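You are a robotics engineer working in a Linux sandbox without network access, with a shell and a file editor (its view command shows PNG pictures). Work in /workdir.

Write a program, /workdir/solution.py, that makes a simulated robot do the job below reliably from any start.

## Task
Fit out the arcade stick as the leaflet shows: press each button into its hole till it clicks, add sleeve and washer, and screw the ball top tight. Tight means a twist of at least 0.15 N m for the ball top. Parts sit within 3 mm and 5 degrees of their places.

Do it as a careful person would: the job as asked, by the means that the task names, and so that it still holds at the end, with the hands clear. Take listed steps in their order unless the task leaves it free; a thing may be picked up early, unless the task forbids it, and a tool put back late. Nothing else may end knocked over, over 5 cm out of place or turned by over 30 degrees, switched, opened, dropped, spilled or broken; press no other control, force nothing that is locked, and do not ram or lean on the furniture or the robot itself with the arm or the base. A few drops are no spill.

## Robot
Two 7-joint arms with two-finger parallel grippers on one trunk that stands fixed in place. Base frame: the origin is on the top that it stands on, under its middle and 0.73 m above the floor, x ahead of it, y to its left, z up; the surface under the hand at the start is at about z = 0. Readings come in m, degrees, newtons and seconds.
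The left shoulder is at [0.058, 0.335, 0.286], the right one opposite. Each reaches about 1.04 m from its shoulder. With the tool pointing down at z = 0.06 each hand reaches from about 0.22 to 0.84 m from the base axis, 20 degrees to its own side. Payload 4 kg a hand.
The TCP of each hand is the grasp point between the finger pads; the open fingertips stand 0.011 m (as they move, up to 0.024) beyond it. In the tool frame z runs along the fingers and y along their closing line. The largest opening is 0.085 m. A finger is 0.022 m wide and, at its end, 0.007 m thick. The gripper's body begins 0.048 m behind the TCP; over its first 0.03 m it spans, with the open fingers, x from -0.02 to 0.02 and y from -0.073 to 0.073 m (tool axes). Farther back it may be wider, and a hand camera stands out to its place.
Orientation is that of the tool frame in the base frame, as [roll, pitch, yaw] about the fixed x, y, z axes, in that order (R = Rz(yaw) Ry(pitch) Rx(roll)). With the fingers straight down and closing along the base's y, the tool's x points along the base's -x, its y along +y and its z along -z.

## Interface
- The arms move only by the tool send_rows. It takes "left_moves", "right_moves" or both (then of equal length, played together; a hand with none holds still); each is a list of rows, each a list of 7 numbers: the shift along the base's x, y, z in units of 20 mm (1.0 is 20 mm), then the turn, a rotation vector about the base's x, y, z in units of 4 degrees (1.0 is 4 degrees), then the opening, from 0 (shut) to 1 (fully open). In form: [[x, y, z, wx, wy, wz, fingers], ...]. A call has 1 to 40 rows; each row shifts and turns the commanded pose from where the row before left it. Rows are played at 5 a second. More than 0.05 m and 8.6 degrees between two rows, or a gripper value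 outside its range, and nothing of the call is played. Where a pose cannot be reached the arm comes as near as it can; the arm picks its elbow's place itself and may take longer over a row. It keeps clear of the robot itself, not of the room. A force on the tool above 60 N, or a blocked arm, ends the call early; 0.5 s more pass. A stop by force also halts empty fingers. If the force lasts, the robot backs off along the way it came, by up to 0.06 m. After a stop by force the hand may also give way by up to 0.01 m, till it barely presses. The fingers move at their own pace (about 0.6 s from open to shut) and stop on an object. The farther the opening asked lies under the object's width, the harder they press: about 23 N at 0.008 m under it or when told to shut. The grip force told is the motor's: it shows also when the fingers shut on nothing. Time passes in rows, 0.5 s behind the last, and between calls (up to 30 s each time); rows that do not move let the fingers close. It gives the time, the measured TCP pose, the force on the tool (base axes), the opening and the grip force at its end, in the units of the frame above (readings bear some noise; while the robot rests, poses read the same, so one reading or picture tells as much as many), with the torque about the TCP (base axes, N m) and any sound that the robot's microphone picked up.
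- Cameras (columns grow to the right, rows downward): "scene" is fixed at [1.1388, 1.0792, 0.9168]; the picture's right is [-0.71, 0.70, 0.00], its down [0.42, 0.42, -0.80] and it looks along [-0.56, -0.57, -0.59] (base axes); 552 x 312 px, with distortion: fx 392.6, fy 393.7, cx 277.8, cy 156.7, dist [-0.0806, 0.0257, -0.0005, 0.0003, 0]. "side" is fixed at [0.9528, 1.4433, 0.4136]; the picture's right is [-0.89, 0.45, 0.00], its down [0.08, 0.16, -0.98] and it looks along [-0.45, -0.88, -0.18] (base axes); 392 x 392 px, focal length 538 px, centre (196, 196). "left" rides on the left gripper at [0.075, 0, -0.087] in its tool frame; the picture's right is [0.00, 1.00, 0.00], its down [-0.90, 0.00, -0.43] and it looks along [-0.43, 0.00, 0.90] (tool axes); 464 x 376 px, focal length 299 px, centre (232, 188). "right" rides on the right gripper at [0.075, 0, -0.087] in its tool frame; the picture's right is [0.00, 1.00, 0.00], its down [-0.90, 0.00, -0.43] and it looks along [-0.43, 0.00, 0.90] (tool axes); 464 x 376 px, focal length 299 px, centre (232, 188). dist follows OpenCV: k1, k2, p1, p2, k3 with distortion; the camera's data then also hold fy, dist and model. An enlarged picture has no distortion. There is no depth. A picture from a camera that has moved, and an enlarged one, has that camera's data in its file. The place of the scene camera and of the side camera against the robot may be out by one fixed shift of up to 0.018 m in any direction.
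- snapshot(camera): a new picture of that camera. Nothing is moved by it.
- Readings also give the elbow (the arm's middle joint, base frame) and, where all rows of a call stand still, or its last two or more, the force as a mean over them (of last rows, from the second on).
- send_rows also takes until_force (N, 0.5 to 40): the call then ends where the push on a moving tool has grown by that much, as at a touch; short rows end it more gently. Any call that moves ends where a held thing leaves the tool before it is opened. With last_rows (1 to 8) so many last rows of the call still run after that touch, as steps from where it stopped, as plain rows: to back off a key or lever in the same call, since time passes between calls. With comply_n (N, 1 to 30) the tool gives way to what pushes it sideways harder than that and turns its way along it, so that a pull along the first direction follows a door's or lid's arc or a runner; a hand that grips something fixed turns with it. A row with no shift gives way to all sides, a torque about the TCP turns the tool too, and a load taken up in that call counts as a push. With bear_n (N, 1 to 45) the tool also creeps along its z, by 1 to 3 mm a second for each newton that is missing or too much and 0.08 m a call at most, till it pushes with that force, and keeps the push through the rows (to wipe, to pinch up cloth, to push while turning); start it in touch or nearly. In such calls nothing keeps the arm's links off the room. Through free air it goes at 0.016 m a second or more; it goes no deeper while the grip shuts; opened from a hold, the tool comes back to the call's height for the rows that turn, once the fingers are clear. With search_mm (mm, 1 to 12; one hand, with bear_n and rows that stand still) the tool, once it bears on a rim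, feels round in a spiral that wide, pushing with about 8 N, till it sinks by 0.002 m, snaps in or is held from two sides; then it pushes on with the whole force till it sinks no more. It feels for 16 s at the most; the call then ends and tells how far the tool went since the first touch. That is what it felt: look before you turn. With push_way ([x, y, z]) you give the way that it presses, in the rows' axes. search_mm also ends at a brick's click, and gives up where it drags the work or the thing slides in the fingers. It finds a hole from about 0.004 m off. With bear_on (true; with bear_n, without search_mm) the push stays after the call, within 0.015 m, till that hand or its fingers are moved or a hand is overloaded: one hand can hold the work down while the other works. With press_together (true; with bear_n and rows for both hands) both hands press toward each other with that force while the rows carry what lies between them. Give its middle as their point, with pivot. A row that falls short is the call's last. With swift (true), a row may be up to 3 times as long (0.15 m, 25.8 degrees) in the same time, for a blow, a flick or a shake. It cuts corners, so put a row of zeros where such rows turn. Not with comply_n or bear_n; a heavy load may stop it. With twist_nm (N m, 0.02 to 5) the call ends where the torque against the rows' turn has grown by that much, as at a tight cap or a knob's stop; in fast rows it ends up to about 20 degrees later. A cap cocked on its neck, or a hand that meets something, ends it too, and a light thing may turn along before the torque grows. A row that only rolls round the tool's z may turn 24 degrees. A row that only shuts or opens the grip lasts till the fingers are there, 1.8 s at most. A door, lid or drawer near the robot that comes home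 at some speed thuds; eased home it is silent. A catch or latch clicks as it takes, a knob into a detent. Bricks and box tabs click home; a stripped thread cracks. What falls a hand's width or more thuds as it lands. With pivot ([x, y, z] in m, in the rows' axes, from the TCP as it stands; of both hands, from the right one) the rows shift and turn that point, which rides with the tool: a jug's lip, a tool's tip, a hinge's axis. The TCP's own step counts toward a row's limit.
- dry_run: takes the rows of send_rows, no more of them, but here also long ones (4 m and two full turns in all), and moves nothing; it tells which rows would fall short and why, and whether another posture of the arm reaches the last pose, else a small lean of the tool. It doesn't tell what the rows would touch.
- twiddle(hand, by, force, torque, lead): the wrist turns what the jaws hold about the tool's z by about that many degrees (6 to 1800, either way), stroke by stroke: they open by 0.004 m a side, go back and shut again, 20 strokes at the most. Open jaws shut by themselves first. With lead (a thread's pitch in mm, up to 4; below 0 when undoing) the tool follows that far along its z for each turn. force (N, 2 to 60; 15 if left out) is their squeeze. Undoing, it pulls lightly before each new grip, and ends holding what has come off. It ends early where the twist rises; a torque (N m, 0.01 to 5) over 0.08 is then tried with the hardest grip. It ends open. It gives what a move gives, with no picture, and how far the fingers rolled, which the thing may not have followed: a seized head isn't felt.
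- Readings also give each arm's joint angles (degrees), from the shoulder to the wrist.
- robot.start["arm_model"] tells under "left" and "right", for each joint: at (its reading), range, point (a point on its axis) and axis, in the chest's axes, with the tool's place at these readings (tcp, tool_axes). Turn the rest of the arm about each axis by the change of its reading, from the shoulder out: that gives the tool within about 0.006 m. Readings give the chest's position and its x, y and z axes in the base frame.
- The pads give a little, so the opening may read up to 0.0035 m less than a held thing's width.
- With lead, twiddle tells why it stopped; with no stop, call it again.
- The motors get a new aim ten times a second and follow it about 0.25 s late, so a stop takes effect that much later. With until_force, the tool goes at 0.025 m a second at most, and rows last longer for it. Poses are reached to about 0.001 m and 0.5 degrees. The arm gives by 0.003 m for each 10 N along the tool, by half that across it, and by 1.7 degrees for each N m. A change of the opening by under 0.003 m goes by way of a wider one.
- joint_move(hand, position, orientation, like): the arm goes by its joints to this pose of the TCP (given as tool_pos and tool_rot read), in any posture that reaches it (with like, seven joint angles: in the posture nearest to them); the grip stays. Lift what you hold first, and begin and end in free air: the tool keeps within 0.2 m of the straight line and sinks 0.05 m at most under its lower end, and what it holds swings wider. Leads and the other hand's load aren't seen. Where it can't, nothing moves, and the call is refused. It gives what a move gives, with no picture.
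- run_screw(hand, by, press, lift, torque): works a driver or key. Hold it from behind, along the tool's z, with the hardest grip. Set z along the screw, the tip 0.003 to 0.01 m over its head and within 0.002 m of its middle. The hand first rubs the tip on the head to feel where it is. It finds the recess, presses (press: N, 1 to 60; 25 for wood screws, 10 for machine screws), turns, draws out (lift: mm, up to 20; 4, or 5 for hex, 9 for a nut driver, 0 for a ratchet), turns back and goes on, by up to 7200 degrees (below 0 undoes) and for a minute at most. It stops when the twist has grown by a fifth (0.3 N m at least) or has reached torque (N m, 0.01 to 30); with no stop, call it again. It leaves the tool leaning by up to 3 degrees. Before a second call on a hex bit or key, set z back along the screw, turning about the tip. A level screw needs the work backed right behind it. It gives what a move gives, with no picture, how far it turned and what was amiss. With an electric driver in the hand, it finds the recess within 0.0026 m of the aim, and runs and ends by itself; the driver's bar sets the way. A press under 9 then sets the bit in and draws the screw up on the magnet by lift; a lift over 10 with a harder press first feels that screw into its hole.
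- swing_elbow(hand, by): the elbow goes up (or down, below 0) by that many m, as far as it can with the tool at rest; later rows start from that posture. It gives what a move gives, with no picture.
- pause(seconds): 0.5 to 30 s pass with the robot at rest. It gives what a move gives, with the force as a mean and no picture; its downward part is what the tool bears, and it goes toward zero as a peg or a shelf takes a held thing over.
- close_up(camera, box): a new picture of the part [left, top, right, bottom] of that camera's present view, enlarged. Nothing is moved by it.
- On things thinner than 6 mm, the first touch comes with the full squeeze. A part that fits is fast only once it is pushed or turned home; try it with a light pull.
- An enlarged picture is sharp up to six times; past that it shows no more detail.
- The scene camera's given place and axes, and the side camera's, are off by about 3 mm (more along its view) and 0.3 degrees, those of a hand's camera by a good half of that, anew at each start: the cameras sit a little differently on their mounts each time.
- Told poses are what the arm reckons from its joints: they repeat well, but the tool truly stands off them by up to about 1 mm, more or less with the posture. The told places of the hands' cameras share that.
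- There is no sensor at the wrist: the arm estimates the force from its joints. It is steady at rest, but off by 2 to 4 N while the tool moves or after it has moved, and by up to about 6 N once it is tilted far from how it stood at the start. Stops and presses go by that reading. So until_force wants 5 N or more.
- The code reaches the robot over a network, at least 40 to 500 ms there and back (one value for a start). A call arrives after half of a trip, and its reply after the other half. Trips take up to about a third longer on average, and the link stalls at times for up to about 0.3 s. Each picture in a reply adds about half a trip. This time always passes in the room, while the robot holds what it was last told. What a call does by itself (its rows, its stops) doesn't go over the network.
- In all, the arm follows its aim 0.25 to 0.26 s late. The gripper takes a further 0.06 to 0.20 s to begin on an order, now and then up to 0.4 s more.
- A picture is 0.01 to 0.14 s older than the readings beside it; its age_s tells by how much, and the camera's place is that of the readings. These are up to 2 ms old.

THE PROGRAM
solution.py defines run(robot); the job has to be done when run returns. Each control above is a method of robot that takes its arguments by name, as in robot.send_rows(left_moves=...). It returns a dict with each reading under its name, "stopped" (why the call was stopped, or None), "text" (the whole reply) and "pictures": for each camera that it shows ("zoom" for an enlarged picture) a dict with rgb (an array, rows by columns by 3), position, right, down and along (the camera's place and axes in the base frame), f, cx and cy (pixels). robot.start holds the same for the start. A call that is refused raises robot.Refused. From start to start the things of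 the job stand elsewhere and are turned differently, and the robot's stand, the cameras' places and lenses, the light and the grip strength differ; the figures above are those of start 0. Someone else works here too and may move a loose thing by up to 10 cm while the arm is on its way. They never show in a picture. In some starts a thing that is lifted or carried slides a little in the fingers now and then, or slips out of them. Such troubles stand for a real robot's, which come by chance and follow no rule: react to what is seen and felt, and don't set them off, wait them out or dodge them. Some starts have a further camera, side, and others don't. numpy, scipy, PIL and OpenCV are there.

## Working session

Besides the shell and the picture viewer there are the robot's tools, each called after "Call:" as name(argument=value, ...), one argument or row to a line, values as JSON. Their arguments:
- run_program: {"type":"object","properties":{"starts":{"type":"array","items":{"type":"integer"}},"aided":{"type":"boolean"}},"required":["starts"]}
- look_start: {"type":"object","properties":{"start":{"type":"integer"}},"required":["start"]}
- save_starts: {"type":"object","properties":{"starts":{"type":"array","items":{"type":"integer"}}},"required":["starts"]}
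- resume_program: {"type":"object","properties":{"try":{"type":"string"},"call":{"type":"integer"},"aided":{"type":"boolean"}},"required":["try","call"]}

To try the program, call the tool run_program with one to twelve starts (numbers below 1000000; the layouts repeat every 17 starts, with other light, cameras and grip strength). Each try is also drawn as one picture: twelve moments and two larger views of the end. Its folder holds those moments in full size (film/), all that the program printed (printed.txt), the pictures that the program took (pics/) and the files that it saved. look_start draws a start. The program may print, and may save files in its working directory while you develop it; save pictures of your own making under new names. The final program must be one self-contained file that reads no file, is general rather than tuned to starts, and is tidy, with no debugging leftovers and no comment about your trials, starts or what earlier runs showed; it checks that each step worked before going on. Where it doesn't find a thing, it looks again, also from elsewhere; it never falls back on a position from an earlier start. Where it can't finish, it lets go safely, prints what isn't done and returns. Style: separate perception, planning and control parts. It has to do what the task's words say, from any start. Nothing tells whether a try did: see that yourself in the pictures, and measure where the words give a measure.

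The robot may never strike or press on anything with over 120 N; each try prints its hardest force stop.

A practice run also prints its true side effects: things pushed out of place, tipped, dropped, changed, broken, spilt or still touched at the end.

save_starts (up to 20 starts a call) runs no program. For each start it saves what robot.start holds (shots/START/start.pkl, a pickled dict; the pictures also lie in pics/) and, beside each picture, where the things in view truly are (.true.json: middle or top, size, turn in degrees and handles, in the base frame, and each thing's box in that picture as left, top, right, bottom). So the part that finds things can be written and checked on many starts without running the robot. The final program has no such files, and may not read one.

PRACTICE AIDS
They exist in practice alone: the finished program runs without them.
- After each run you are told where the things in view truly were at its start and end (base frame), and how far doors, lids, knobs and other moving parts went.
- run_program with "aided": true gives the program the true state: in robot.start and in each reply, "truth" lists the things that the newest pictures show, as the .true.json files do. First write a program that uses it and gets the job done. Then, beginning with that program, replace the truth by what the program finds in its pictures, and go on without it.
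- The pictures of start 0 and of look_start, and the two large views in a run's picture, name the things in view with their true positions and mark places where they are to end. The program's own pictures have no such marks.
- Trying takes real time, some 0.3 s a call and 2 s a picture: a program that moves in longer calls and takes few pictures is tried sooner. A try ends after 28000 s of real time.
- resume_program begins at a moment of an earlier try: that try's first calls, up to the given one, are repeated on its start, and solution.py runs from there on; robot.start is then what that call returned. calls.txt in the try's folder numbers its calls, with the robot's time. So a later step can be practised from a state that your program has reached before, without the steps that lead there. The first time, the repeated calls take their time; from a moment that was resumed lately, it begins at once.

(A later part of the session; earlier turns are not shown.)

Call:
run_program(
  starts=[7,18],
  aided=true,
)

```text
start 7: the program ran to its end; ended at 1052 s after 475 calls; force stops 0; side effects: none; picture: runs/016_start7/film.png
truly, at the start (base frame, m): arcade stick case middle [0.561, 0.286, 0.05], turned -145.0 degrees; shaft sleeve middle [0.414, 0.031, 0.022], turned 44.0 degrees; dust washer middle [0.422, 0.076, 0.016], turned -135.0 degrees; small start button middle [0.332, 0.095, 0.022], turned 161.0 degrees; red push button middle [0.209, 0.062, 0.022], turned 73.0 degrees; yellow push button middle [0.293, 0.163, 0.022], turned -141.0 degrees; green push button middle [0.325, 0.303, 0.022], turned 16.0 degrees; blue push button middle [0.195, 0.287, 0.016], turned -82.0 degrees; white push button middle [0.142, 0.111, 0.022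], turned 114.0 degrees; blue push button middle [0.302, -0.033, 0.022], turned 46.0 degrees; red push button middle [0.223, 0.145, 0.022], turned 98.0 degrees; yellow push button middle [0.366, -0.063, 0.022], turned 38.0 degrees; ball top middle [0.163, 0.211, 0.016], turned 57.0 degrees; orange t-shirt middle [0.155, -0.179, 0.032], its own corners (two of the hem, then the upper outer ends) [[0.102, -0.238, 0.001], [0.147, -0.181, 0.001], [0.259, -0.213, 0.001], [0.062, -0.163, 0.001]], the middle of its top edge [0.23, -0.135, 0.005], 20% lying open; project mat middle [0.449, 0.216, 0.008], turned -135.0 degrees; arcade stick leaflet middle [0.644, 0.015, 0.133], turned -135.0 degrees
truly, at the end (base frame, m): arcade stick case middle [0.561, 0.287, 0.05], turned -145.0 degrees; shaft sleeve middle [0.628, 0.333, 0.068], turned 105.0 degrees; dust washer middle [0.628, 0.333, 0.059], turned -120.0 degrees; small start button middle [0.332, 0.095, 0.022], turned 161.0 degrees; red push button middle [0.209, 0.062, 0.022], turned 73.0 degrees; yellow push button middle [0.293, 0.163, 0.022], turned -141.0 degrees; green push button middle [0.325, 0.303, 0.022], turned 16.0 degrees; blue push button middle [0.195, 0.287, 0.016], turned -82.0 degrees; white push button middle [0.142, 0.111, 0.022], turned 114.0 degrees; blue push button middle [0.302, -0.033, 0.022], turned 46.0 degrees; red push button middle [0.223, 0.145, 0.022], turned 98.0 degrees; yellow push button middle [0.366, -0.063, 0.022], turned 38.0 degrees; ball top middle [0.628, 0.333, 0.101], turned -176.0 degrees; orange t-shirt middle [0.155, -0.179, 0.032], its own corners (two of the hem, then the upper outer ends) [[0.102, -0.238, 0.001], [0.147, -0.181, 0.001], [0.259, -0.213, 0.001],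 [0.062, -0.163, 0.001]], the middle of its top edge [0.23, -0.135, 0.005], 20% lying open
Step 12 (ball): the fingers did not close on the part.
The arcade stick is fitted out.
calls 475 t 1051.5 cpu 108

start 18: the program ran to its end; ended at 460 s after 202 calls; force stops 0; side effects: none; picture: runs/016_start18/film.png
truly, at the start (base frame, m): arcade stick case middle [0.31, 0.466, 0.05], turned 55.0 degrees; shaft sleeve middle [0.544, 0.074, 0.006], turned -90.0 degrees; dust washer middle [0.445, 0.252, 0.016], turned -90.0 degrees; small start button middle [0.278, 0.139, 0.022], turned 110.0 degrees; red push button middle [0.193, 0.202, 0.019], turned 66.0 degrees; yellow push button middle [0.52, 0.031, 0.022], turned -93.0 degrees; green push button middle [0.465, 0.056, 0.022], turned -112.0 degrees; blue push button middle [0.055, 0.153, 0.016], turned 141.0 degrees; white push button middle [0.398, 0.188, 0.022], turned -112.0 degrees; blue push button middle [0.361, 0.254, 0.022], turned -134.0 degrees; red push button middle [0.345, 0.197, 0.022], turned 8.0 degrees; yellow push button middle [0.231, 0.15, 0.022], turned -179.0 degrees; ball top middle [0.499, 0.178, 0.023], turned -131.0 degrees; orange t-shirt middle [0.436, -0.117, 0.032], its own corners (two of the hem, then the upper outer ends) [[0.44, -0.196, 0.001], [0.432, -0.124, 0.001], [0.534, -0.068, 0.001], [0.359, -0.172, 0.001]], the middle of its top edge [0.458, -0.033, 0.005], 20% lying open; project mat middle [0.365, 0.37, 0.008], turned -90.0 degrees; arcade stick leaflet middle [0.642, 0.381, 0.133], turned -90.0 degrees
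truly, at the end (base frame, m): arcade stick case middle [0.309, 0.466, 0.05], turned 54.0 degrees; shaft sleeve middle [0.26, 0.399, 0.067], turned 53.0 degrees; dust washer middle [0.26, 0.399, 0.058], turned -37.0 degrees; small start button middle [0.278, 0.139, 0.022], turned 110.0 degrees; red push button middle [0.193, 0.202, 0.019], turned 66.0 degrees; yellow push button middle [0.52, 0.031, 0.022], turned -93.0 degrees; green push button middle [0.465, 0.056, 0.022], turned -112.0 degrees; blue push button middle [0.055, 0.153, 0.016], turned 141.0 degrees; white push button middle [0.398, 0.188, 0.022], turned -112.0 degrees; blue push button middle [0.361, 0.254, 0.022], turned -134.0 degrees; red push button middle [0.345, 0.197, 0.022], turned 8.0 degrees; yellow push button middle [0.231, 0.15, 0.022], turned -179.0 degrees; ball top middle [0.259, 0.4, 0.099], turned -170.0 degrees; orange t-shirt middle [0.436, -0.117, 0.032], its own corners (two of the hem, then the upper outer ends) [[0.44, -0.196, 0.001], [0.432, -0.124, 0.001], [0.534, -0.068, 0.001], [0.359, -0.172, 0.001]], the middle of its top edge [0.458, -0.033, 0.005], 20% lying open; project mat middle [0.365, 0.37, 0.008], turned -90.0 degrees
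The arcade stick is fitted out.
calls 202 t 460.4 cpu 41
```

```bash
cd /workdir; awk '/attempt \(.ball/{f=1} f' runs/016_start7/calls.log | grep "^   #\|twiddle" | grep -v "\-> \[\]\|# case" | sed -E 's/ q \[[^]]*\]//; s/np\.//g' | cut -c4-190 | head -150
```

```text
# >> attempt ('ball', 0, 0.0425)
# >> inspect_ball 
# hole [-0.5909  0.7977 -0.1205]
# >> approach  ('ball', 0, 0.0425)
# plan_pick ball [163.6 210.2  15.5] ax [-0.591  0.798 -0.121] tilt 96.9 sc 0.87 lean<= 135 -> ('cost 6.7 clear 6.6', 'lean', 117, 'low', False_) cpu 1.2
# identify ball [163. 211.  15.] -> ball [163.7 210.   15.4] ax [-0.591  0.798 -0.121] tilt 96.9 sc 0.87 | err [ 0.4 -0.6 -0.7] true tilt 93
# identify white [238. 213.  20.] -> None 
# plan_pick ball [163.7 210.   15.4] ax [-0.591  0.798 -0.121] tilt 96.9 sc 0.87 lean<= 135 -> ('cost 6.4 clear 6.6', 'lean', 117, 'low', False_) cpu 1.1
# >> pick  
# held ball [ 0.  0. 14.] ax [-0.891  0.     0.454] tilt 63.0 sc 0.00 -> ball [ 0.2 -0.2 13.9] ax [-0.891  0.     0.454] tilt 63.0 sc 0.89 | err [ 0.8 -0.5  0.2] true tilt 93
# >> put_down ('ball', 0, 0.0425)
# held ball [ 0.2 -0.2 13.9] ax [-0.891  0.     0.454] tilt 63.0 sc 0.00 -> ball [-1.  -0.9 15.2] ax [-0.891 -0.     0.454] tilt 63.0 sc 0.88 | err [ 1.3 -0.2 -0.4] true tilt 86
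# >> attempt ('ball', 0, 0.0425)
# >> inspect_ball 
# hole [ 0.3352  0.9297 -0.1528]
# >> approach  ('ball', 0, 0.0425)
# plan_pick ball [368.6 150.7  21. ] ax [ 0.335  0.93  -0.153] tilt 98.8 sc 0.83 lean<= 135 -> ('cost 7.8 clear 5.9', 'lean', 57, 'low', True_) cpu 0.5
# identify ball [369. 151.  21.] -> ball [369.4 149.6  17.5] ax [ 0.335  0.93  -0.153] tilt 98.8 sc 0.72 | err [ 1.6 -1.9 -4.5] true tilt 93
# identify white [395. 141.  20.] -> None 
# plan_pick ball [369.4 149.6  17.5] ax [ 0.335  0.93  -0.153] tilt 98.8 sc 0.72 lean<= 135 -> ('cost 5.1 clear 6.6', 'lean', 72, 'low', False_) cpu 1.0
# >> pick  
# held ball [-0. -0. 14.] ax [-0.951  0.    -0.309] tilt 108.0 sc 0.00 -> ball [ 1.  -0.3 11.9] ax [-0.951  0.    -0.309] tilt 108.0 sc 0.72 | err [ 0.9 -1.   0.2] true tilt 93
# >> put_down ('ball', 0, 0.0425)
# held ball [ 1.  -0.3 11.9] ax [-0.951  0.    -0.309] tilt 108.0 sc 0.00 -> ball [ 0.9 -0.6 12. ] ax [-0.951 -0.    -0.309] tilt 108.0 sc 0.75 | err [ 0.6 -0.6 -0.6] true tilt 85
# >> attempt ('ball', 0, 0.0425)
# >> inspect_ball 
# hole [ 0.2808  0.9511 -0.1284]
# >> approach  ('ball', 0, 0.0425)
# plan_pick ball [370.6 152.4  21.3] ax [ 0.281  0.951 -0.128] tilt 97.4 sc 0.85 lean<= 135 -> ('cost 6.3 clear 4.6', 'lean', 57, 'low', True_) cpu 0.4
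# identify ball [371. 153.  21.] -> ball [371.4 151.7  18.7] ax [ 0.281  0.951 -0.128] tilt 97.4 sc 0.80 | err [ 0.5 -1.8 -3.4] true tilt 93
# identify white [327. 119.  20.] -> None 
# plan_pick ball [371.4 151.7  18.7] ax [ 0.281  0.951 -0.128] tilt 97.4 sc 0.80 lean<= 135 -> ('cost 6.4 clear 5.9', 'lean', 57, 'low', True_) cpu 0.5
# >> pick  
# held ball [-2.9 -0.5 17.3] ax [-0.839  0.    -0.545] tilt 123.0 sc 0.00 -> ball [-5.9 -0.7 19.9] ax [-0.839 -0.    -0.545] tilt 123.0 sc 0.68 | err [ 1.2 -0.4  0.3] true tilt 94
# >> put_down ('ball', 0, 0.0425)
# held ball [-5.9 -0.7 19.9] ax [-0.839  0.    -0.545] tilt 123.0 sc 0.00 -> ball [-6.  -0.6 20. ] ax [-0.839 -0.    -0.545] tilt 123.0 sc 0.71 | err [ 0.7 -0.5 -0.5] true tilt 87
# >> attempt ('ball', 0, 0.0425)
# >> inspect_ball 
# hole None
# hole None
# hole [ 0.3212  0.9375 -0.1338]
# >> approach  ('ball', 0, 0.0425)
# plan_pick ball [363.4 170.3  21.2] ax [ 0.321  0.938 -0.134] tilt 97.7 sc 0.84 lean<= 135 -> ('cost 7.2 clear 1.2', 'lean', 57, 'low', True_) cpu 0.5
# identify ball [364. 171.  21.] -> ball [364.  170.2  20.3] ax [ 0.321  0.938 -0.134] tilt 97.7 sc 0.63 | err [ 1.2 -0.3 -1.8] true tilt 93
# identify white [389. 161.  20.] -> None 
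# plan_pick ball [364.  170.2  20.3] ax [ 0.321  0.938 -0.134] tilt 97.7 sc 0.63 lean<= 135 -> ('cost 5.0 clear 6.6', 'lean', 72, 'low', False_) cpu 1.0
# >> pick  
# held ball [ 0. -0. 14.] ax [-0.951  0.    -0.309] tilt 108.0 sc 0.00 -> ball [ 0.5 -0.7 13.2] ax [-0.951 -0.    -0.309] tilt 108.0 sc 0.62 | err [ 0.9 -0.4 -1.1] true tilt 93
# >> put_down ('ball', 0, 0.0425)
# held ball [ 0.5 -0.7 13.2] ax [-0.951  0.    -0.309] tilt 108.0 sc 0.00 -> ball [ 0.7 -0.3 12.2] ax [-0.951 -0.    -0.309] tilt 108.0 sc 0.63 | err [ 0.8 -0.1 -0.5] true tilt 85
# >> attempt ('ball', 0, 0.0425)
# >> inspect_ball 
# hole None
# hole None
# hole None
# hole [ 0.2911  0.9505 -0.1084]
# >> approach  ('ball', 0, 0.0425)
# plan_pick ball [366.3 173.3  21.4] ax [ 0.291  0.951 -0.108] tilt 96.2 sc 0.80 lean<= 135 -> ('cost 6.8 clear 3.7', 'lean', 57, 'low', True_) cpu 0.5
# identify ball [366. 174.  21.] -> ball [367.3 172.8  18.5] ax [ 0.291  0.951 -0.108] tilt 96.2 sc 0.70 | err [ 1.4 -0.7 -3.5] true tilt 93
# identify white [391. 159.  20.] -> None 
# identify sleeve [396. 133.  20.] -> None 
# plan_pick ball [367.3 172.8  18.5] ax [ 0.291  0.951 -0.108] tilt 96.2 sc 0.70 lean<= 135 -> ('cost 5.0 clear 6.6', 'lean', 72, 'low', False_) cpu 1.4
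# >> pick  
# held ball [ 0. -0. 14.] ax [-0.951  0.    -0.309] tilt 108.0 sc 0.00 -> ball [ 0.2 -0.6 13.4] ax [-0.951 -0.    -0.309] tilt 108.0 sc 0.63 | err [ 1.3 -0.8 -1.8] true tilt 93
# >> put_down ('ball', 0, 0.0425)
# held ball [ 0.2 -0.6 13.4] ax [-0.951  0.    -0.309] tilt 108.0 sc 0.00 -> ball [ 0.8 -0.7 12.6] ax [-0.951  0.    -0.309] tilt 108.0 sc 0.63 | err [ 0.4 -0.5 -1.3] true tilt 87
# >> attempt ('ball', 0, 0.0425)
# >> inspect_ball 
# hole None
# hole None
# hole None
# hole [ 0.2896  0.9514 -0.1044]
# >> approach  ('ball', 0, 0.0425)
# plan_pick ball [369.6 170.9  21.5] ax [ 0.29   0.951 -0.104] tilt 96.0 sc 0.81 lean<= 135 -> ('cost 6.7 clear 3.9', 'lean', 57, 'low', True_) cpu 0.5
# identify ball [370. 171.  21.] -> ball [370.5 170.2  20.9] ax [ 0.29   0.951 -0.104] tilt 96.0 sc 0.69 | err [ 0.7 -1.3 -1.1] true tilt 93
# identify white [394. 156.  20.] -> None 
# identify sleeve [400. 130.  20.] -> None 
# plan_pick ball [370.5 170.2  20.9] ax [ 0.29   0.951 -0.104] tilt 96.0 sc 0.69 lean<= 135 -> ('cost 5.4 clear 3.8', 'lean', 57, 'low', True_) cpu 0.4
# >> pick  
# held ball [-2.2 -0.3 16.7] ax [-0.839 -0.    -0.545] tilt 123.0 sc 0.00 -> ball [-2.5 -0.2 16.5] ax [-0.839 -0.    -0.545] tilt 123.0 sc 0.71 | err [ 0.8 -0.5 -0.1] true tilt 94
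# >> put_down ('ball', 0, 0.0425)
# held ball [-2.5 -0.2 16.5] ax [-0.839 -0.    -0.545] tilt 123.0 sc 0.00 -> ball [-2.6 -0.8 17. ] ax [-0.839  0.    -0.545] tilt 123.0 sc 0.67 | err [ 0.4 -1.2 -1.2] true tilt 88
# >> attempt ('ball', 0, 0.0425)
# >> inspect_ball 
# hole None
# hole None
# hole None
# hole [ 0.5671  0.8149 -0.1194]
# >> approach  ('ball', 0, 0.0425)
# plan_pick ball [383.  150.6  21.5] ax [ 0.567  0.815 -0.119] tilt 96.9 sc 0.84 lean<= 135 -> ('cost 5.6 clear 6.6', 'lean', 72, 'low', False_) cpu 1.5
# identify ball [383. 151.  21.] -> ball [383.  150.1  21.1] ax [ 0. -0.  1.] tilt 0.0 sc 0.77 | err [ 1.  -0.9 -0.4] true tilt 93
# identify white [404. 128.  20.] -> None 
# identify sleeve [309. 147.  20.] -> None 
# plan_pick ball [383.  150.1  21.1] ax [ 0.567  0.815 -0.119] tilt 96.9 sc 0.77 lean<= 135 -> ('cost 4.5 clear 6.6', 'lean', 72, 'low', False_) cpu 1.5
# >> pick  
# held ball [-0. -0. 14.] ax [-0.951  0.    -0.309] tilt 108.0 sc 0.00 -> ball [-0.2 -1.1 14.2] ax [-0.951  0.    -0.309] tilt 108.0 sc 0.71 | err [ 0.9 -0.4 -0.4] true tilt 93
# >> put_down ('ball', 0, 0.0425)
# held ball [-0.2 -1.1 14.2] ax [-0.951  0.    -0.309] tilt 108.0 sc 0.00 -> ball [-0.8 -1.3 13. ] ax [-0.951 -0.    -0.309] tilt 108.0 sc 0.65 | err [ 0.9 -0.8  0.2] true tilt 87
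# >> attempt ('ball', 0, 0.0425)
# >> inspect_ball 
# hole None
# hole None
# hole None
# hole [ 0.9762 -0.1566 -0.1502]
# >> approach  ('ball', 0, 0.0425)
# plan_pick ball [366.7 167.2  21.5] ax [ 0.976 -0.157 -0.15 ] tilt 98.6 sc 0.87 lean<= 135 -> ('cost 7.3 clear 3.2', 'lean', 57, 'low', True_) cpu 0.4
# identify ball [367. 167.  21.] -> ball [366.2 166.5  20.9] ax [ 0. -0.  1.] tilt 0.0 sc 0.72 | err [-0.8 -1.5 -0.6] true tilt 93
# identify sleeve [309. 146.  20.] -> None 
# plan_pick ball [366.2 166.5  20.9] ax [ 0.976 -0.157 -0.15 ] tilt 98.6 sc 0.72 lean<= 135 -> ('cost 5.6 clear 3.7', 'lean', 57, 'low', True_) cpu 0.4
# >> pick  
# PRINT Step 12 (ball): the fingers did not close on the part.
# >> attempt ('ball', 0, 0.0425)
# >> search  
# identify ball [333. 236.  20.] -> ball [333.  235.9  21.6] ax [0. 0. 1.] tilt 0.0 sc 0.81 | err [-0.  -2.1  0.1] true tilt 149
# >> inspect_ball 
# hole [-0.0314  0.479  -0.8773]
# >> approach  ('ball', 0, 0.0425)
# plan_pick ball [333.8 236.4  22.3] ax [-0.031  0.479 -0.877] tilt 151.3 sc 0.84 lean<= 135 -> ('cost 8.1 clear 6.5', 'lean', 132, 'low', False_) cpu 1.7
# identify ball [334. 237.  22.] -> ball [333.8 236.5  21.7] ax [-0.031  0.479 -0.877] tilt 151.3 sc 0.86 | err [ 0.7 -1.2 -0.7] true tilt 149
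# identify white [339. 198.  20.] -> None 
# identify sleeve [314. 224.  20.] -> None 
# plan_pick ball [333.8 236.5  21.7] ax [-0.031  0.479 -0.877] tilt 151.3 sc 0.86 lean<= 135 -> ('cost 7.7 clear 6.1', 'lean', 132, 'low', False_) cpu 1.8
# >> pick  
# held ball [ 0. -0. 14.] ax [-0.743  0.     0.669] tilt 48.0 sc 0.00 -> ball [ 0.2 -0.8 12.1] ax [-0.743 -0.     0.669] tilt 48.0 sc 0.78 | err [ 0.5 -0.9  0. ] true tilt 149
# >> put_down ('ball', 0, 0.0425)
# held ball [ 0.2 -0.8 12.1] ax [-0.743  0.     0.669] tilt 48.0 sc 0.00 -> ball [-1.   0.2 11.9] ax [-0.743  0.     0.669] tilt 48.0 sc 0.84 | err [ 0.8 -0.8  0.5] true tilt 88
# >> attempt ('ball', 0, 0.0425)
# >> inspect_ball 
# hole [-0.9137 -0.405   0.0354]
# >> approach  ('ball', 0, 0.0425)
# plan_pick ball [285.   43.6  23.1] ax [-0.914 -0.405  0.035] tilt 88.0 sc 0.83 lean<= 90 -> ('cost 5.6 clear 6.6', 'lean', 45, 'low', False_) cpu 0.7
# identify ball [285.  43.  23.] -> ball [285.6  43.3  22.4] ax [ 0. -0.  1.] tilt 0.0 sc 0.81 | err [ 1.6 -0.7 -0.1] true tilt 85
# identify white [311.  66.  20.] -> None 
# identify sleeve [324.  72.  20.] -> None 
# identify washer [322.  72.  20.] -> None 
# plan_pick ball [285.6  43.3  22.4] ax [-0.914 -0.405  0.035] tilt 88.0 sc 0.81 lean<= 90 -> ('cost 5.4 clear 6.6', 'lean', 45, 'low', False_) cpu 0.7
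# >> pick  
# held ball [-0. -0. 14.] ax [ 0.707  0.    -0.707] tilt 135.0 sc 0.00 -> ball [-0.7 -1.1 15.4] ax [ 0.707  0.    -0.707] tilt 135.0 sc 0.81 | err [ 2.8 -0.7 -0.1] true tilt 85
# >> put_down ('ball', 0, 0.0425)
# held ball [-0.7 -1.1 15.4] ax [ 0.707  0.    -0.707] tilt 135.0 sc 0.00 -> ball [ 0.2 -1.  15.2] ax [ 0.707  0.    -0.707] tilt 135.0 sc 0.89 | err [ 1.4 -1.2 -1.1] true tilt 3
# >> attempt ('ball', 0, 0.0425)
# >> inspect_ball 
# hole None
# hole None
# hole None
# hole None
# >> approach  ('ball', 0, 0.0425)
# plan_pick ball [283.4  38.2  21.5] ax [0. 0. 1.] tilt 0.0 sc 0.00 lean<= 0 -> ('cost 1.9 clear 6.6', 'lean', 0, 'low', False_) cpu 0.2
# identify ball [283.  38.  22.] -> ball [282.   38.1  20.8] ax [ 0. -0.  1.] tilt 0.0 sc 0.83 | err [ 0.   0.1 -1.7] true tilt 0
# identify white [283.  13.  20.] -> None 
```

```bash
cd /workdir && for r in 016_start7 016_start18 015_start7 015_start18 015_start22; do echo $r $(ls -l --time-style=full-iso -tr runs/$r | sed -n '2p;$p' | awk '{print $7}' | cut -c1-8); done; awk '/attempt \(.sleeve/{f=1} f' runs/016_start18/calls.log | grep "^   #\|twiddle\|search_mm" | grep -v "\-> \[\]\|# case\|None" | sed -E 's/ q \[[^]]*\]//; s/np\.//g' | cut -c4-190 | head -70; grep "leaflet" runs/016*/calls.log
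```

```text
016_start7 00:00:00 00:11:05
016_start18 00:00:00 23:57:43
015_start7 00:00:00 22:38:31
015_start18 00:00:00 22:45:55
015_start22 00:00:00 22:47:41
# >> attempt ('sleeve', 0, 0.019)
# >> inspect_sleeve 
# >> approach  ('sleeve', 0, 0.019)
# plan_pick sleeve [553.8  73.1   4.4] ax [ 1.    -0.001 -0.007] tilt 90.4 sc 0.70 lean<= 135 -> ('cost 6.7 clear 4.3', 'lean', 72, 'low', True_) cpu 1.1
# identify sleeve [545.  73.   4.] -> sleeve [533.   72.5   3.7] ax [-0.999 -0.001 -0.046] tilt 92.6 sc 0.77 | err [-2.  -1.5 -1.9] true tilt 90
# plan_pick sleeve [551.   72.6   4.6] ax [0.999 0.001 0.046] tilt 87.4 sc 0.77 lean<= 135 -> ('cost 5.5 clear 5.5', 'lean', 72, 'low', True_) cpu 1.2
# >> pick  
# held sleeve [-1.2  0.  22.8] ax [-0.951 -0.    -0.309] tilt 108.0 sc 0.00 -> sleeve [-2.2 -1.2 22.8] ax [-0.965  0.002 -0.263] tilt 105.2 sc 0.81 | err [-0.2 -1.8 -1.5] true tilt 90
# >> put_down ('sleeve', 0, 0.019)
# held sleeve [-2.2 -1.2 22.8] ax [-0.965  0.002 -0.263] tilt 105.2 sc 0.81 -> sleeve [-2.1 -1.1 22.5] ax [-0.965  0.001 -0.264] tilt 105.3 sc 0.83 | err [-0.6 -1.7 -2.2] true tilt 90
# >> attempt ('sleeve', 0, 0.019)
# >> inspect_sleeve 
# >> approach  ('sleeve', 0, 0.019)
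# plan_pick sleeve [416.9 105.7  10.1] ax [ 1.    -0.002 -0.004] tilt 90.2 sc 0.86 lean<= 135 -> ('cost 5.2 clear 5.6', 'lean', 72, 'low', True_) cpu 1.1
# identify sleeve [408. 106.  10.] -> sleeve [415.2 105.4  14.7] ax [ 0.998 -0.005  0.057] tilt 86.7 sc 0.70 | err [-1.8 -1.5  2.2] true tilt 90
# plan_pick sleeve [415.2 105.4  14.7] ax [ 0.998 -0.005  0.057] tilt 86.7 sc 0.70 lean<= 50 -> ('cost 5.8 clear 5.6', 'lean', 45, 'low', True_) cpu 0.3
# >> pick  
# held sleeve [-2.3 -0.  21. ] ax [-0.707  0.    -0.707] tilt 135.0 sc 0.00 -> sleeve [-3.6 -1.8 22.2] ax [-0.775  0.013 -0.632] tilt 129.2 sc 0.82 | err [-0.7 -1.7  0. ] true tilt 89
# >> carry ('sleeve', 0, 0.019)
# held sleeve [-3.6 -1.8 22.2] ax [-0.775  0.013 -0.632] tilt 129.2 sc 0.82 -> sleeve [-3.5  0.3 22.3] ax [-0.78   0.028 -0.625] tilt 128.7 sc 0.82 | err [-0.4 -0.4 -0.9] true tilt 3
# >> insert ('sleeve', 0, 0.019)
# held sleeve [-3.5  0.3 22.3] ax [-0.78   0.028 -0.625] tilt 128.7 sc 0.82 -> sleeve [-4.1  0.4 22.1] ax [-0.781  0.029 -0.623] tilt 128.6 sc 0.79 | err [-0.1 -1.  -1.2] true tilt 4
 send_rows l t 198.2 [0.2715, 0.381, 0.0863] [178.9, 52.2, -67.3] F [-3.9, 6.9, 4.0] gap 0.0124 {'search_mm': 3} the left tool went since the first touch: [0.0018, -0.0008, 0.0001]
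# inserted True height 20.1
# >> leave_in_place ('sleeve', 0, 0.019)
# >> look_at_place ('sleeve', 0, 0.019)
# place sleeve [260.9 398.3  74.5] ax [-0.038  0.006  0.999] tilt 2.2 sc 0.67 offset [-0.   0.1 -0.1] | err [ 0.2 -0.8 -1.5] true tilt 2
# >> attempt ('washer', 0, 0.001)
# >> approach  ('washer', 0, 0.001)
# plan_pick washer [445.9 247.8  13.1] ax [0. 0. 1.] tilt 0.0 sc 0.80 lean<= 20 -> ('cost 2.2 clear 5.5', 'lean', 10, 'low', True_) cpu 0.9
# identify washer [446. 248.  13.] -> washer [444.6 250.6  14. ] ax [0.005 0.002 1.   ] tilt 0.3 sc 0.71 | err [-0.4 -1.4 -2. ] true tilt 0
# plan_pick washer [444.6 250.6  14. ] ax [0. 0. 1.] tilt 0.0 sc 0.71 lean<= 20 -> ('cost 1.9 clear 5.6', 'lean', 10, 'low', False_) cpu 1.0
# >> pick  
# held washer [-0.   0.  19.1] ax [-0.174  0.    -0.985] tilt 170.0 sc 0.00 -> washer [-0.8  1.1 17.4] ax [-0.175 -0.12  -0.977] tilt 167.7 sc 0.74 | err [-1.2 -1.3 -2.2] true tilt 6
# >> carry ('washer', 0, 0.001)
# held washer [-0.8  1.1 17.4] ax [-0.175 -0.12  -0.977] tilt 167.7 sc 0.74 -> washer [-1.7  0.7 17.1] ax [-0.171 -0.113 -0.979] tilt 168.2 sc 0.85 | err [-0.9 -1.7 -1.6] true tilt 2
# >> insert ('washer', 0, 0.001)
# held washer [-1.7  0.7 17.1] ax [-0.171 -0.113 -0.979] tilt 168.2 sc 0.85 -> washer [-1.7  0.4 17. ] ax [-0.166 -0.112 -0.98 ] tilt 168.5 sc 0.77 | err [-1.1 -1.5 -1.4] true tilt 2
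 send_rows l t 244.8 [0.262, 0.4001, 0.0833] [-176.2, 8.1, 54.3] F [-1.1, -0.1, 2.6] gap 0.036 {'search_mm': 3} the left tool went since the first touch: [-0.0017, -0.0007, -0.0153] / sto
# inserted True height 10.9
# >> leave_in_place ('washer', 0, 0.001)
# >> look_at_place ('washer', 0, 0.001)
# place washer [261.  397.9  57.6] ax [-0.029  0.011  1.   ] tilt 1.7 sc 0.68 offset [-0.3  0.1  0.9] | err [ 0.  -1.1 -0.4] true tilt 2
# >> attempt ('ball', 0, 0.0425)
# >> inspect_ball 
# >> approach  ('ball', 0, 0.0425)
# plan_pick ball [500.1 174.7  18.3] ax [0. 0. 1.] tilt 0.0 sc 0.86 lean<= 0 -> ('cost 1.5 clear 6.6', 'lean', 0, 'low', False_) cpu 0.2
# identify ball [500. 175.  19.] -> ball [498.5 176.5  18.9] ax [-0. -0.  1.] tilt 0.0 sc 0.77 | err [-0.5 -1.5 -3.6] true tilt 0
# plan_pick ball [498.5 176.5  18.9] ax [0. 0. 1.] tilt 0.0 sc 0.77 lean<= 0 -> ('cost 1.2 clear 6.6', 'lean', 0, 'low', False_) cpu 0.2
# >> pick  
# held ball [ 0.  0. 14.] ax [ 0.  0. -1.] tilt 180.0 sc 0.00 -> ball [ 0.7  1.2 11.3] ax [ 0.  0. -1.] tilt 180.0 sc 0.85 | err [-0.7 -0.9 -1.4] true tilt 0
# >> carry ('ball', 0, 0.0425)
# held ball [ 0.7  1.2 11.3] ax [ 0.  0. -1.] tilt 180.0 sc 0.00 -> ball [ 1.2  0.8 11.5] ax [-0.  0. -1.] tilt 180.0 sc 0.92 | err [-0.6 -1.  -2.2] true tilt 2
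# >> insert ('ball', 0, 0.0425)
# held ball [ 1.2  0.8 11.5] ax [ 0.  0. -1.] tilt 180.0 sc 0.00 -> ball [ 1.1  0.7 11.4] ax [-0.  0. -1.] tilt 180.0 sc 0.88 | err [ 0.2 -0.9 -1.6] true tilt 2
# inserted True height 45.6
# >> leave_in_place ('ball', 0, 0.0425)
# >> twist
 twiddle l t 374.9 [0.2596, 0.4002, 0.112] [179.1, 1.0, 114.2] F [-0.4, -0.1, 0.7] gap 0.0488 {'by': 1800} fingers rolled: 900.0 / strokes: 6
 twiddle l t 438.1 [0.2597, 0.3996, 0.1117] [-179.4, -1.1, -77.6] F [-0.1, -1.2, 0.0] gap 0.0488 {'by': 1800} fingers rolled: 540.0 / strokes: 6 / stopped: the twist at the wrist rose to 
 twiddle l t 449.9 [0.2596, 0.3996, 0.1117] [-179.4, -1.0, -79.8] F [-0.6, -1.0, -0.4] gap 0.0488 {'by': 1800} fingers rolled: 1.0 / strokes: 2 / stopped: the twist at the wrist rose to t
# >> screw ('ball', 0, 0.0425)
# >> look_at_place ('ball', 0, 0.0425)
# place ball [259.3 398.9  96.7] ax [-0.032  0.005  0.999] tilt 1.9 sc 0.92 offset [-0.  -0.  -0.8] | err [ 0.3 -1.1 -1.8] true tilt 2
# >> withdraw
# PRINT The arcade stick is fitted out.
runs/016_start18/calls.log:   # leaflet moved [ 8. 13.  0.] 1.1 at [0.633 0.373 0.132]
runs/016_start7/calls.log:   # leaflet moved [-1.  7.  0.] 2.3 at [0.636 0.017 0.132]
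```

```bash
cd /workdir && wc -l src/*.py && cat src/10_common.py && cat dev/build.sh
```

```text
   258 src/10_common.py
    97 src/20_view.py
   116 src/22_edges.py
   185 src/24_parts.py
   156 src/26_scene.py
   564 src/30_planning.py
   213 src/40_control.py
   244 src/50_lookout.py
   414 src/60_job.py
  2247 total
"""Fit out the arcade stick: nine snap-in buttons, shaft sleeve, dust washer and ball top.

The file has five parts: what the things look like, perception, planning, control and the job.
Lengths are in metres, and angles in radians unless a name or a comment says degrees.
"""
import re
from dataclasses import dataclass, field
from functools import cached_property

import cv2
import numpy as np
from scipy import ndimage
from scipy.sparse.csgraph import dijkstra
from scipy.spatial.transform import Rotation

# ======================================================================================
# Geometry and the things of the job
# ======================================================================================

UP = np.array([0.0, 0.0, 1.0])


def unit(v):
    v = np.asarray(v, float)
    return v / np.maximum(np.linalg.norm(v, axis=-1, keepdims=True), 1e-12)


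def length(v):
    return np.linalg.norm(v, axis=-1)


def turn(rotvec):
    """Rotation matrices from rotation vectors."""
    return Rotation.from_rotvec(rotvec).as_matrix()


def spin(axis, angles):
    """Rotation matrices about one axis, for many angles."""
    k = np.cross(np.eye(3), axis)
    angles = np.asarray(angles, float)[..., None, None]
    return np.eye(3) + np.sin(angles) * k + (1 - np.cos(angles)) * (k @ k)


def rotvec_of(matrix):
    return Rotation.from_matrix(matrix).as_rotvec()


def angle_between(a, b):
    """In degrees."""
    return np.degrees(np.arccos(np.clip(np.sum(unit(a) * unit(b), -1), -1, 1)))


def frame_about(axis):
    """A rotation whose third column is the axis."""
    z = unit(axis)
    x = unit(np.cross([0.0, 1.0, 0.0] if abs(z[2]) > 0.7 else UP, z))
    return np.column_stack([x, np.cross(z, x), z])


def align(a, b):
    """The shortest rotation that takes direction a to direction b."""
    normal = np.cross(a, b)
    if length(normal) < 1e-9:
        normal = frame_about(a)[:, 0]
    return turn(unit(normal) * np.radians(angle_between(a, b)))


def direction(azimuth, tilt):
    """Unit vector that leans from the vertical by tilt toward azimuth (both in degrees)."""
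    a, t = np.radians(azimuth), np.radians(tilt)
    return np.array([np.cos(a) * np.sin(t), np.sin(a) * np.sin(t), np.cos(t)])


@dataclass(frozen=True, eq=False)
class Pose:
    """A frame: its origin p and its axes R (columns)."""
    p: np.ndarray
    R: np.ndarray

    def to_world(self, points):
        return self.p + np.asarray(points) @ self.R.T

    def to_local(self, points):
        return (np.asarray(points) - self.p) @ self.R

    def shifted(self, by):
        return Pose(self.p + by, self.R)


class Shape:
    """A solid of revolution, given in mm. Heights run along its axis from the point where it is gripped."""

    def __init__(self, profile, rims, bite, lying_tilt, max_lean):
        self.profile = np.array(profile) / 1000             # corners (radius, height) from the bottom up
        self.rims = np.reshape(rims, (-1, 2)) / 1000        # the circles that show as edges
        self.bite = bite / 1000                             # how far the fingertips reach past the grip point
        self.lying_tilt = lying_tilt                        # degrees from upright when it lies on its side
        self.max_lean = max_lean                            # degrees that the tool may lean while fitting it
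        self.radius = self.profile[:, 0].max()
        self.width = 2 * self.radius
        self.bottom, self.top = self.profile[[0, -1], 1]
        self.walls = [(a, b) for a, b in zip(self.profile, self.profile[1:]) if b[1] > a[1]]


def button_shape(flange):
    body, plunger = flange - 2.1, flange - 4.1
    foot = [(body - 2, -25.5), (body, -22.7)]
    collar = [(body, -1.5), (flange, -1.5), (flange, 1.4), (flange - 0.9, 2.3), (plunger + 0.3, 2.3)]
    cap = [(plunger, 5.1), (plunger - 1.1, 5.9)]
    return Shape(foot + collar + [(plunger, 2.3)] + cap, rims=foot + collar + cap, bite=4.5, lying_tilt=86, max_lean=30)


BIG_BUTTON, START_BUTTON = button_shape(16.5), button_shape(13.5)
SLEEVE = Shape([(6.55, -25), (6.55, 6.3), (5.85, 7)], rims=[(4.8, -25), (6.55, -25), (6.55, 6.3), (5.85, 7), (4.8, 7)],
               bite=6, lying_tilt=90, max_lean=50)
WASHER = Shape([(19, -1), (19, 1)], rims=[(19, -1), (19, 1), (7.2, 1)], bite=3.5, lying_tilt=0, max_lean=20)
BALL = Shape([(17.5, -16.5), (17.5, 17.5)], rims=[], bite=9, lying_tilt=90, max_lean=0)
SHAPES = dict(red=BIG_BUTTON, yellow=BIG_BUTTON, green=BIG_BUTTON, blue=BIG_BUTTON, white=BIG_BUTTON,
              start=START_BUTTON, sleeve=SLEEVE, washer=WASHER, ball=BALL)

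MAT_THICKNESS = 0.006
CASE_HALF = np.array([0.145, 0.098])
CASE_HEIGHT = 0.052
PANEL_HEIGHT = MAT_THICKNESS + CASE_HEIGHT
STUD_TOP = 0.035    # over the panel

# The printed rings on the panel (x, y, radius), in the case's frame, which has z = 0 on the panel.
RINGS = np.array([[-82, 0, 29.6], [-34, 70, 15.05],
                  [-2, 14, 17.75], [34, 28, 17.75], [70, 28, 17.75], [106, 22, 17.75],
                  [-2, -25, 17.75], [34, -11, 17.75], [70, -11, 17.75], [106, -17, 17.75]]) / 1000
STICK = 0

# The leaflet's steps in order: the kind of part, its ring, and the height of its grip point when home.
STEPS = (("start", 1, 0.002),
         ("red", 2, 0.002), ("yellow", 3, 0.002), ("green", 4, 0.002), ("blue", 5, 0.002),
         ("white", 6, 0.002), ("blue", 7, 0.002), ("red", 8, 0.002), ("yellow", 9, 0.002),
         ("sleeve", STICK, 0.019), ("washer", STICK, 0.001), ("ball", STICK, 0.0425))

# The leaflet's frame lies in the middle of its lower edge, x along that edge and y toward the wall.
LEAFLET_HALF_WIDTH = 0.21
LEAFLET_TOP = np.array([0.0, 0.159, 0.265])
# Its drawings: left, right, bottom and top in mm from the lower left corner, and how dark each is.
LEAFLET_DRAWINGS = ((34, 116, 192, 241, 1), (153, 272, 179, 215, 0.6), (300, 387, 192, 241, 0.5),
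                    (32, 118, 103, 152, 0.5), (176, 274, 90, 147, 0.6), (310, 410, 90, 147, 0.6),
                    (39, 135, 6, 49, 0.6), (149, 253, 15, 78, 1), (290, 389, 5, 72, 1))


@dataclass(eq=False)
class Part:
    kind: str
    centre: np.ndarray      # the grip point
    axis: np.ndarray
    score: float = 0.0      # the share of its edges that were found in the picture
    shown: float = 0.0      # mm of its edges that the picture should show

    def evidence(self, charge=0.3):
        """The length of edge that was found, less a charge on all that was looked for."""
        return self.shown * (self.score - charge)

    def flipped(self):
        return Part(self.kind, 2 * self.middle - self.centre, -self.axis, self.score)

    @property
    def shape(self):
        return SHAPES[self.kind]

    @cached_property
    def frame(self):
        return Pose(self.centre, frame_about(self.axis))

    @property
    def middle(self):
        return self.centre + self.axis * (self.shape.bottom + self.shape.top) / 2

    @property
    def tilt(self):
        return angle_between(self.axis, UP)

    @property
    def lowest(self):
        """Height of its lowest point."""
        if self.shape is BALL:
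            return self.centre[2] - BALL.radius
        side = np.hypot(*self.axis[:2])
        return self.centre[2] + min(h * self.axis[2] - r * side for r, h in self.shape.profile)

    def in_frame(self, pose):
        return Part(self.kind, pose.to_local(self.centre), self.axis @ pose.R, self.score)

    def out_of_frame(self, pose):
        return Part(self.kind, pose.to_world(self.centre), pose.R @ self.axis, self.score)


@dataclass
class World:
    """What is known about the table. Perception fills it in and planning reads it."""
    case: Pose = None
    leaflet: Pose = None
    loose: list = field(default_factory=list)       # parts, in the base frame
    fitted: list = field(default_factory=list)      # parts, in the case's frame
    cloth: list = field(default_factory=list)       # spots (x, y) covered by cloth
    level: list = field(default_factory=list)       # spots seen to be bare and level
    table: list = field(default_factory=list)       # spots where things have stood, so there is table there
    doubts: list = field(default_factory=list)      # points where a part was seen that could not be taken

    @property
    def parts(self):
        return self.loose + [part.out_of_frame(self.case) for part in self.fitted]

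    def loose_ones(self, kind):
        return [part for part in self.loose if part.kind == kind]

    def missing(self, kind):
        return sum(step[0] == kind for step in STEPS) - sum(part.kind == kind for part in self.loose + self.fitted)

    def replace(self, old, new):
        self.loose[self.loose.index(old)] = new
        return new

    def home(self, step, height=None):
        """Where the part of this step belongs, or its pose with the grip point at another height over the panel."""
        kind, ring, seated = step
        return Part(kind, np.r_[RINGS[ring, :2], seated if height is None else height], UP).out_of_frame(self.case)

    def floor_under(self, part):
        if self.over_case(part.centre):
            return self.case.to_world(self.case.to_local(part.centre) * [1, 1, 0])[2]
        return MAT_THICKNESS if part.lowest > MAT_THICKNESS / 2 else 0.0

    def over_case(self, points, border=0.0):
        if self.case is None:
            return np.zeros(np.shape(points)[:-1], bool)
        return (np.abs(self.case.to_local(points)[..., :2]) < CASE_HALF + border).all(-1)


# The gripper, in the tool frame.
FULL_GAP = 0.0852
FINGER_HALF_WIDTH = 0.011
CAMERA_PLACE = np.array([0.075, 0.0, -0.087])
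CAMERA_AXES = np.array([[0.0, 1.0, 0.0], [-0.9021, 0.0, -0.4316], [-0.4316, 0.0, 0.9021]])


def tip_reach(gap):
    """How far the fingertips stand beyond the TCP; the fingers swing on parallel links."""
    return np.sqrt(0.05715 ** 2 - (gap / 2 - 0.0049) ** 2) - 0.03274


def finger_boxes(gap):
    """Lower and upper corners of boxes that make up the two fingers."""
    y, z, w = gap / 2, tip_reach(gap), FINGER_HALF_WIDTH
    one = np.array([[[-w, y, z - 0.038], [w, y + 0.007, z]],
                    [[-w, y + 0.007, z - 0.04], [w, y + 0.0135, z - 0.006]],
                    [[-0.019, max(y - 0.012, min(y, 0.007)), z - 0.075], [0.019, y + 0.032, z - 0.04]]])
    other = one.copy()
    other[:, :, 1] = -one[:, ::-1, 1]
    return np.concatenate([one, other])


#!/bin/bash
cd /workdir; cat src/*.py "$@" > solution.py
```

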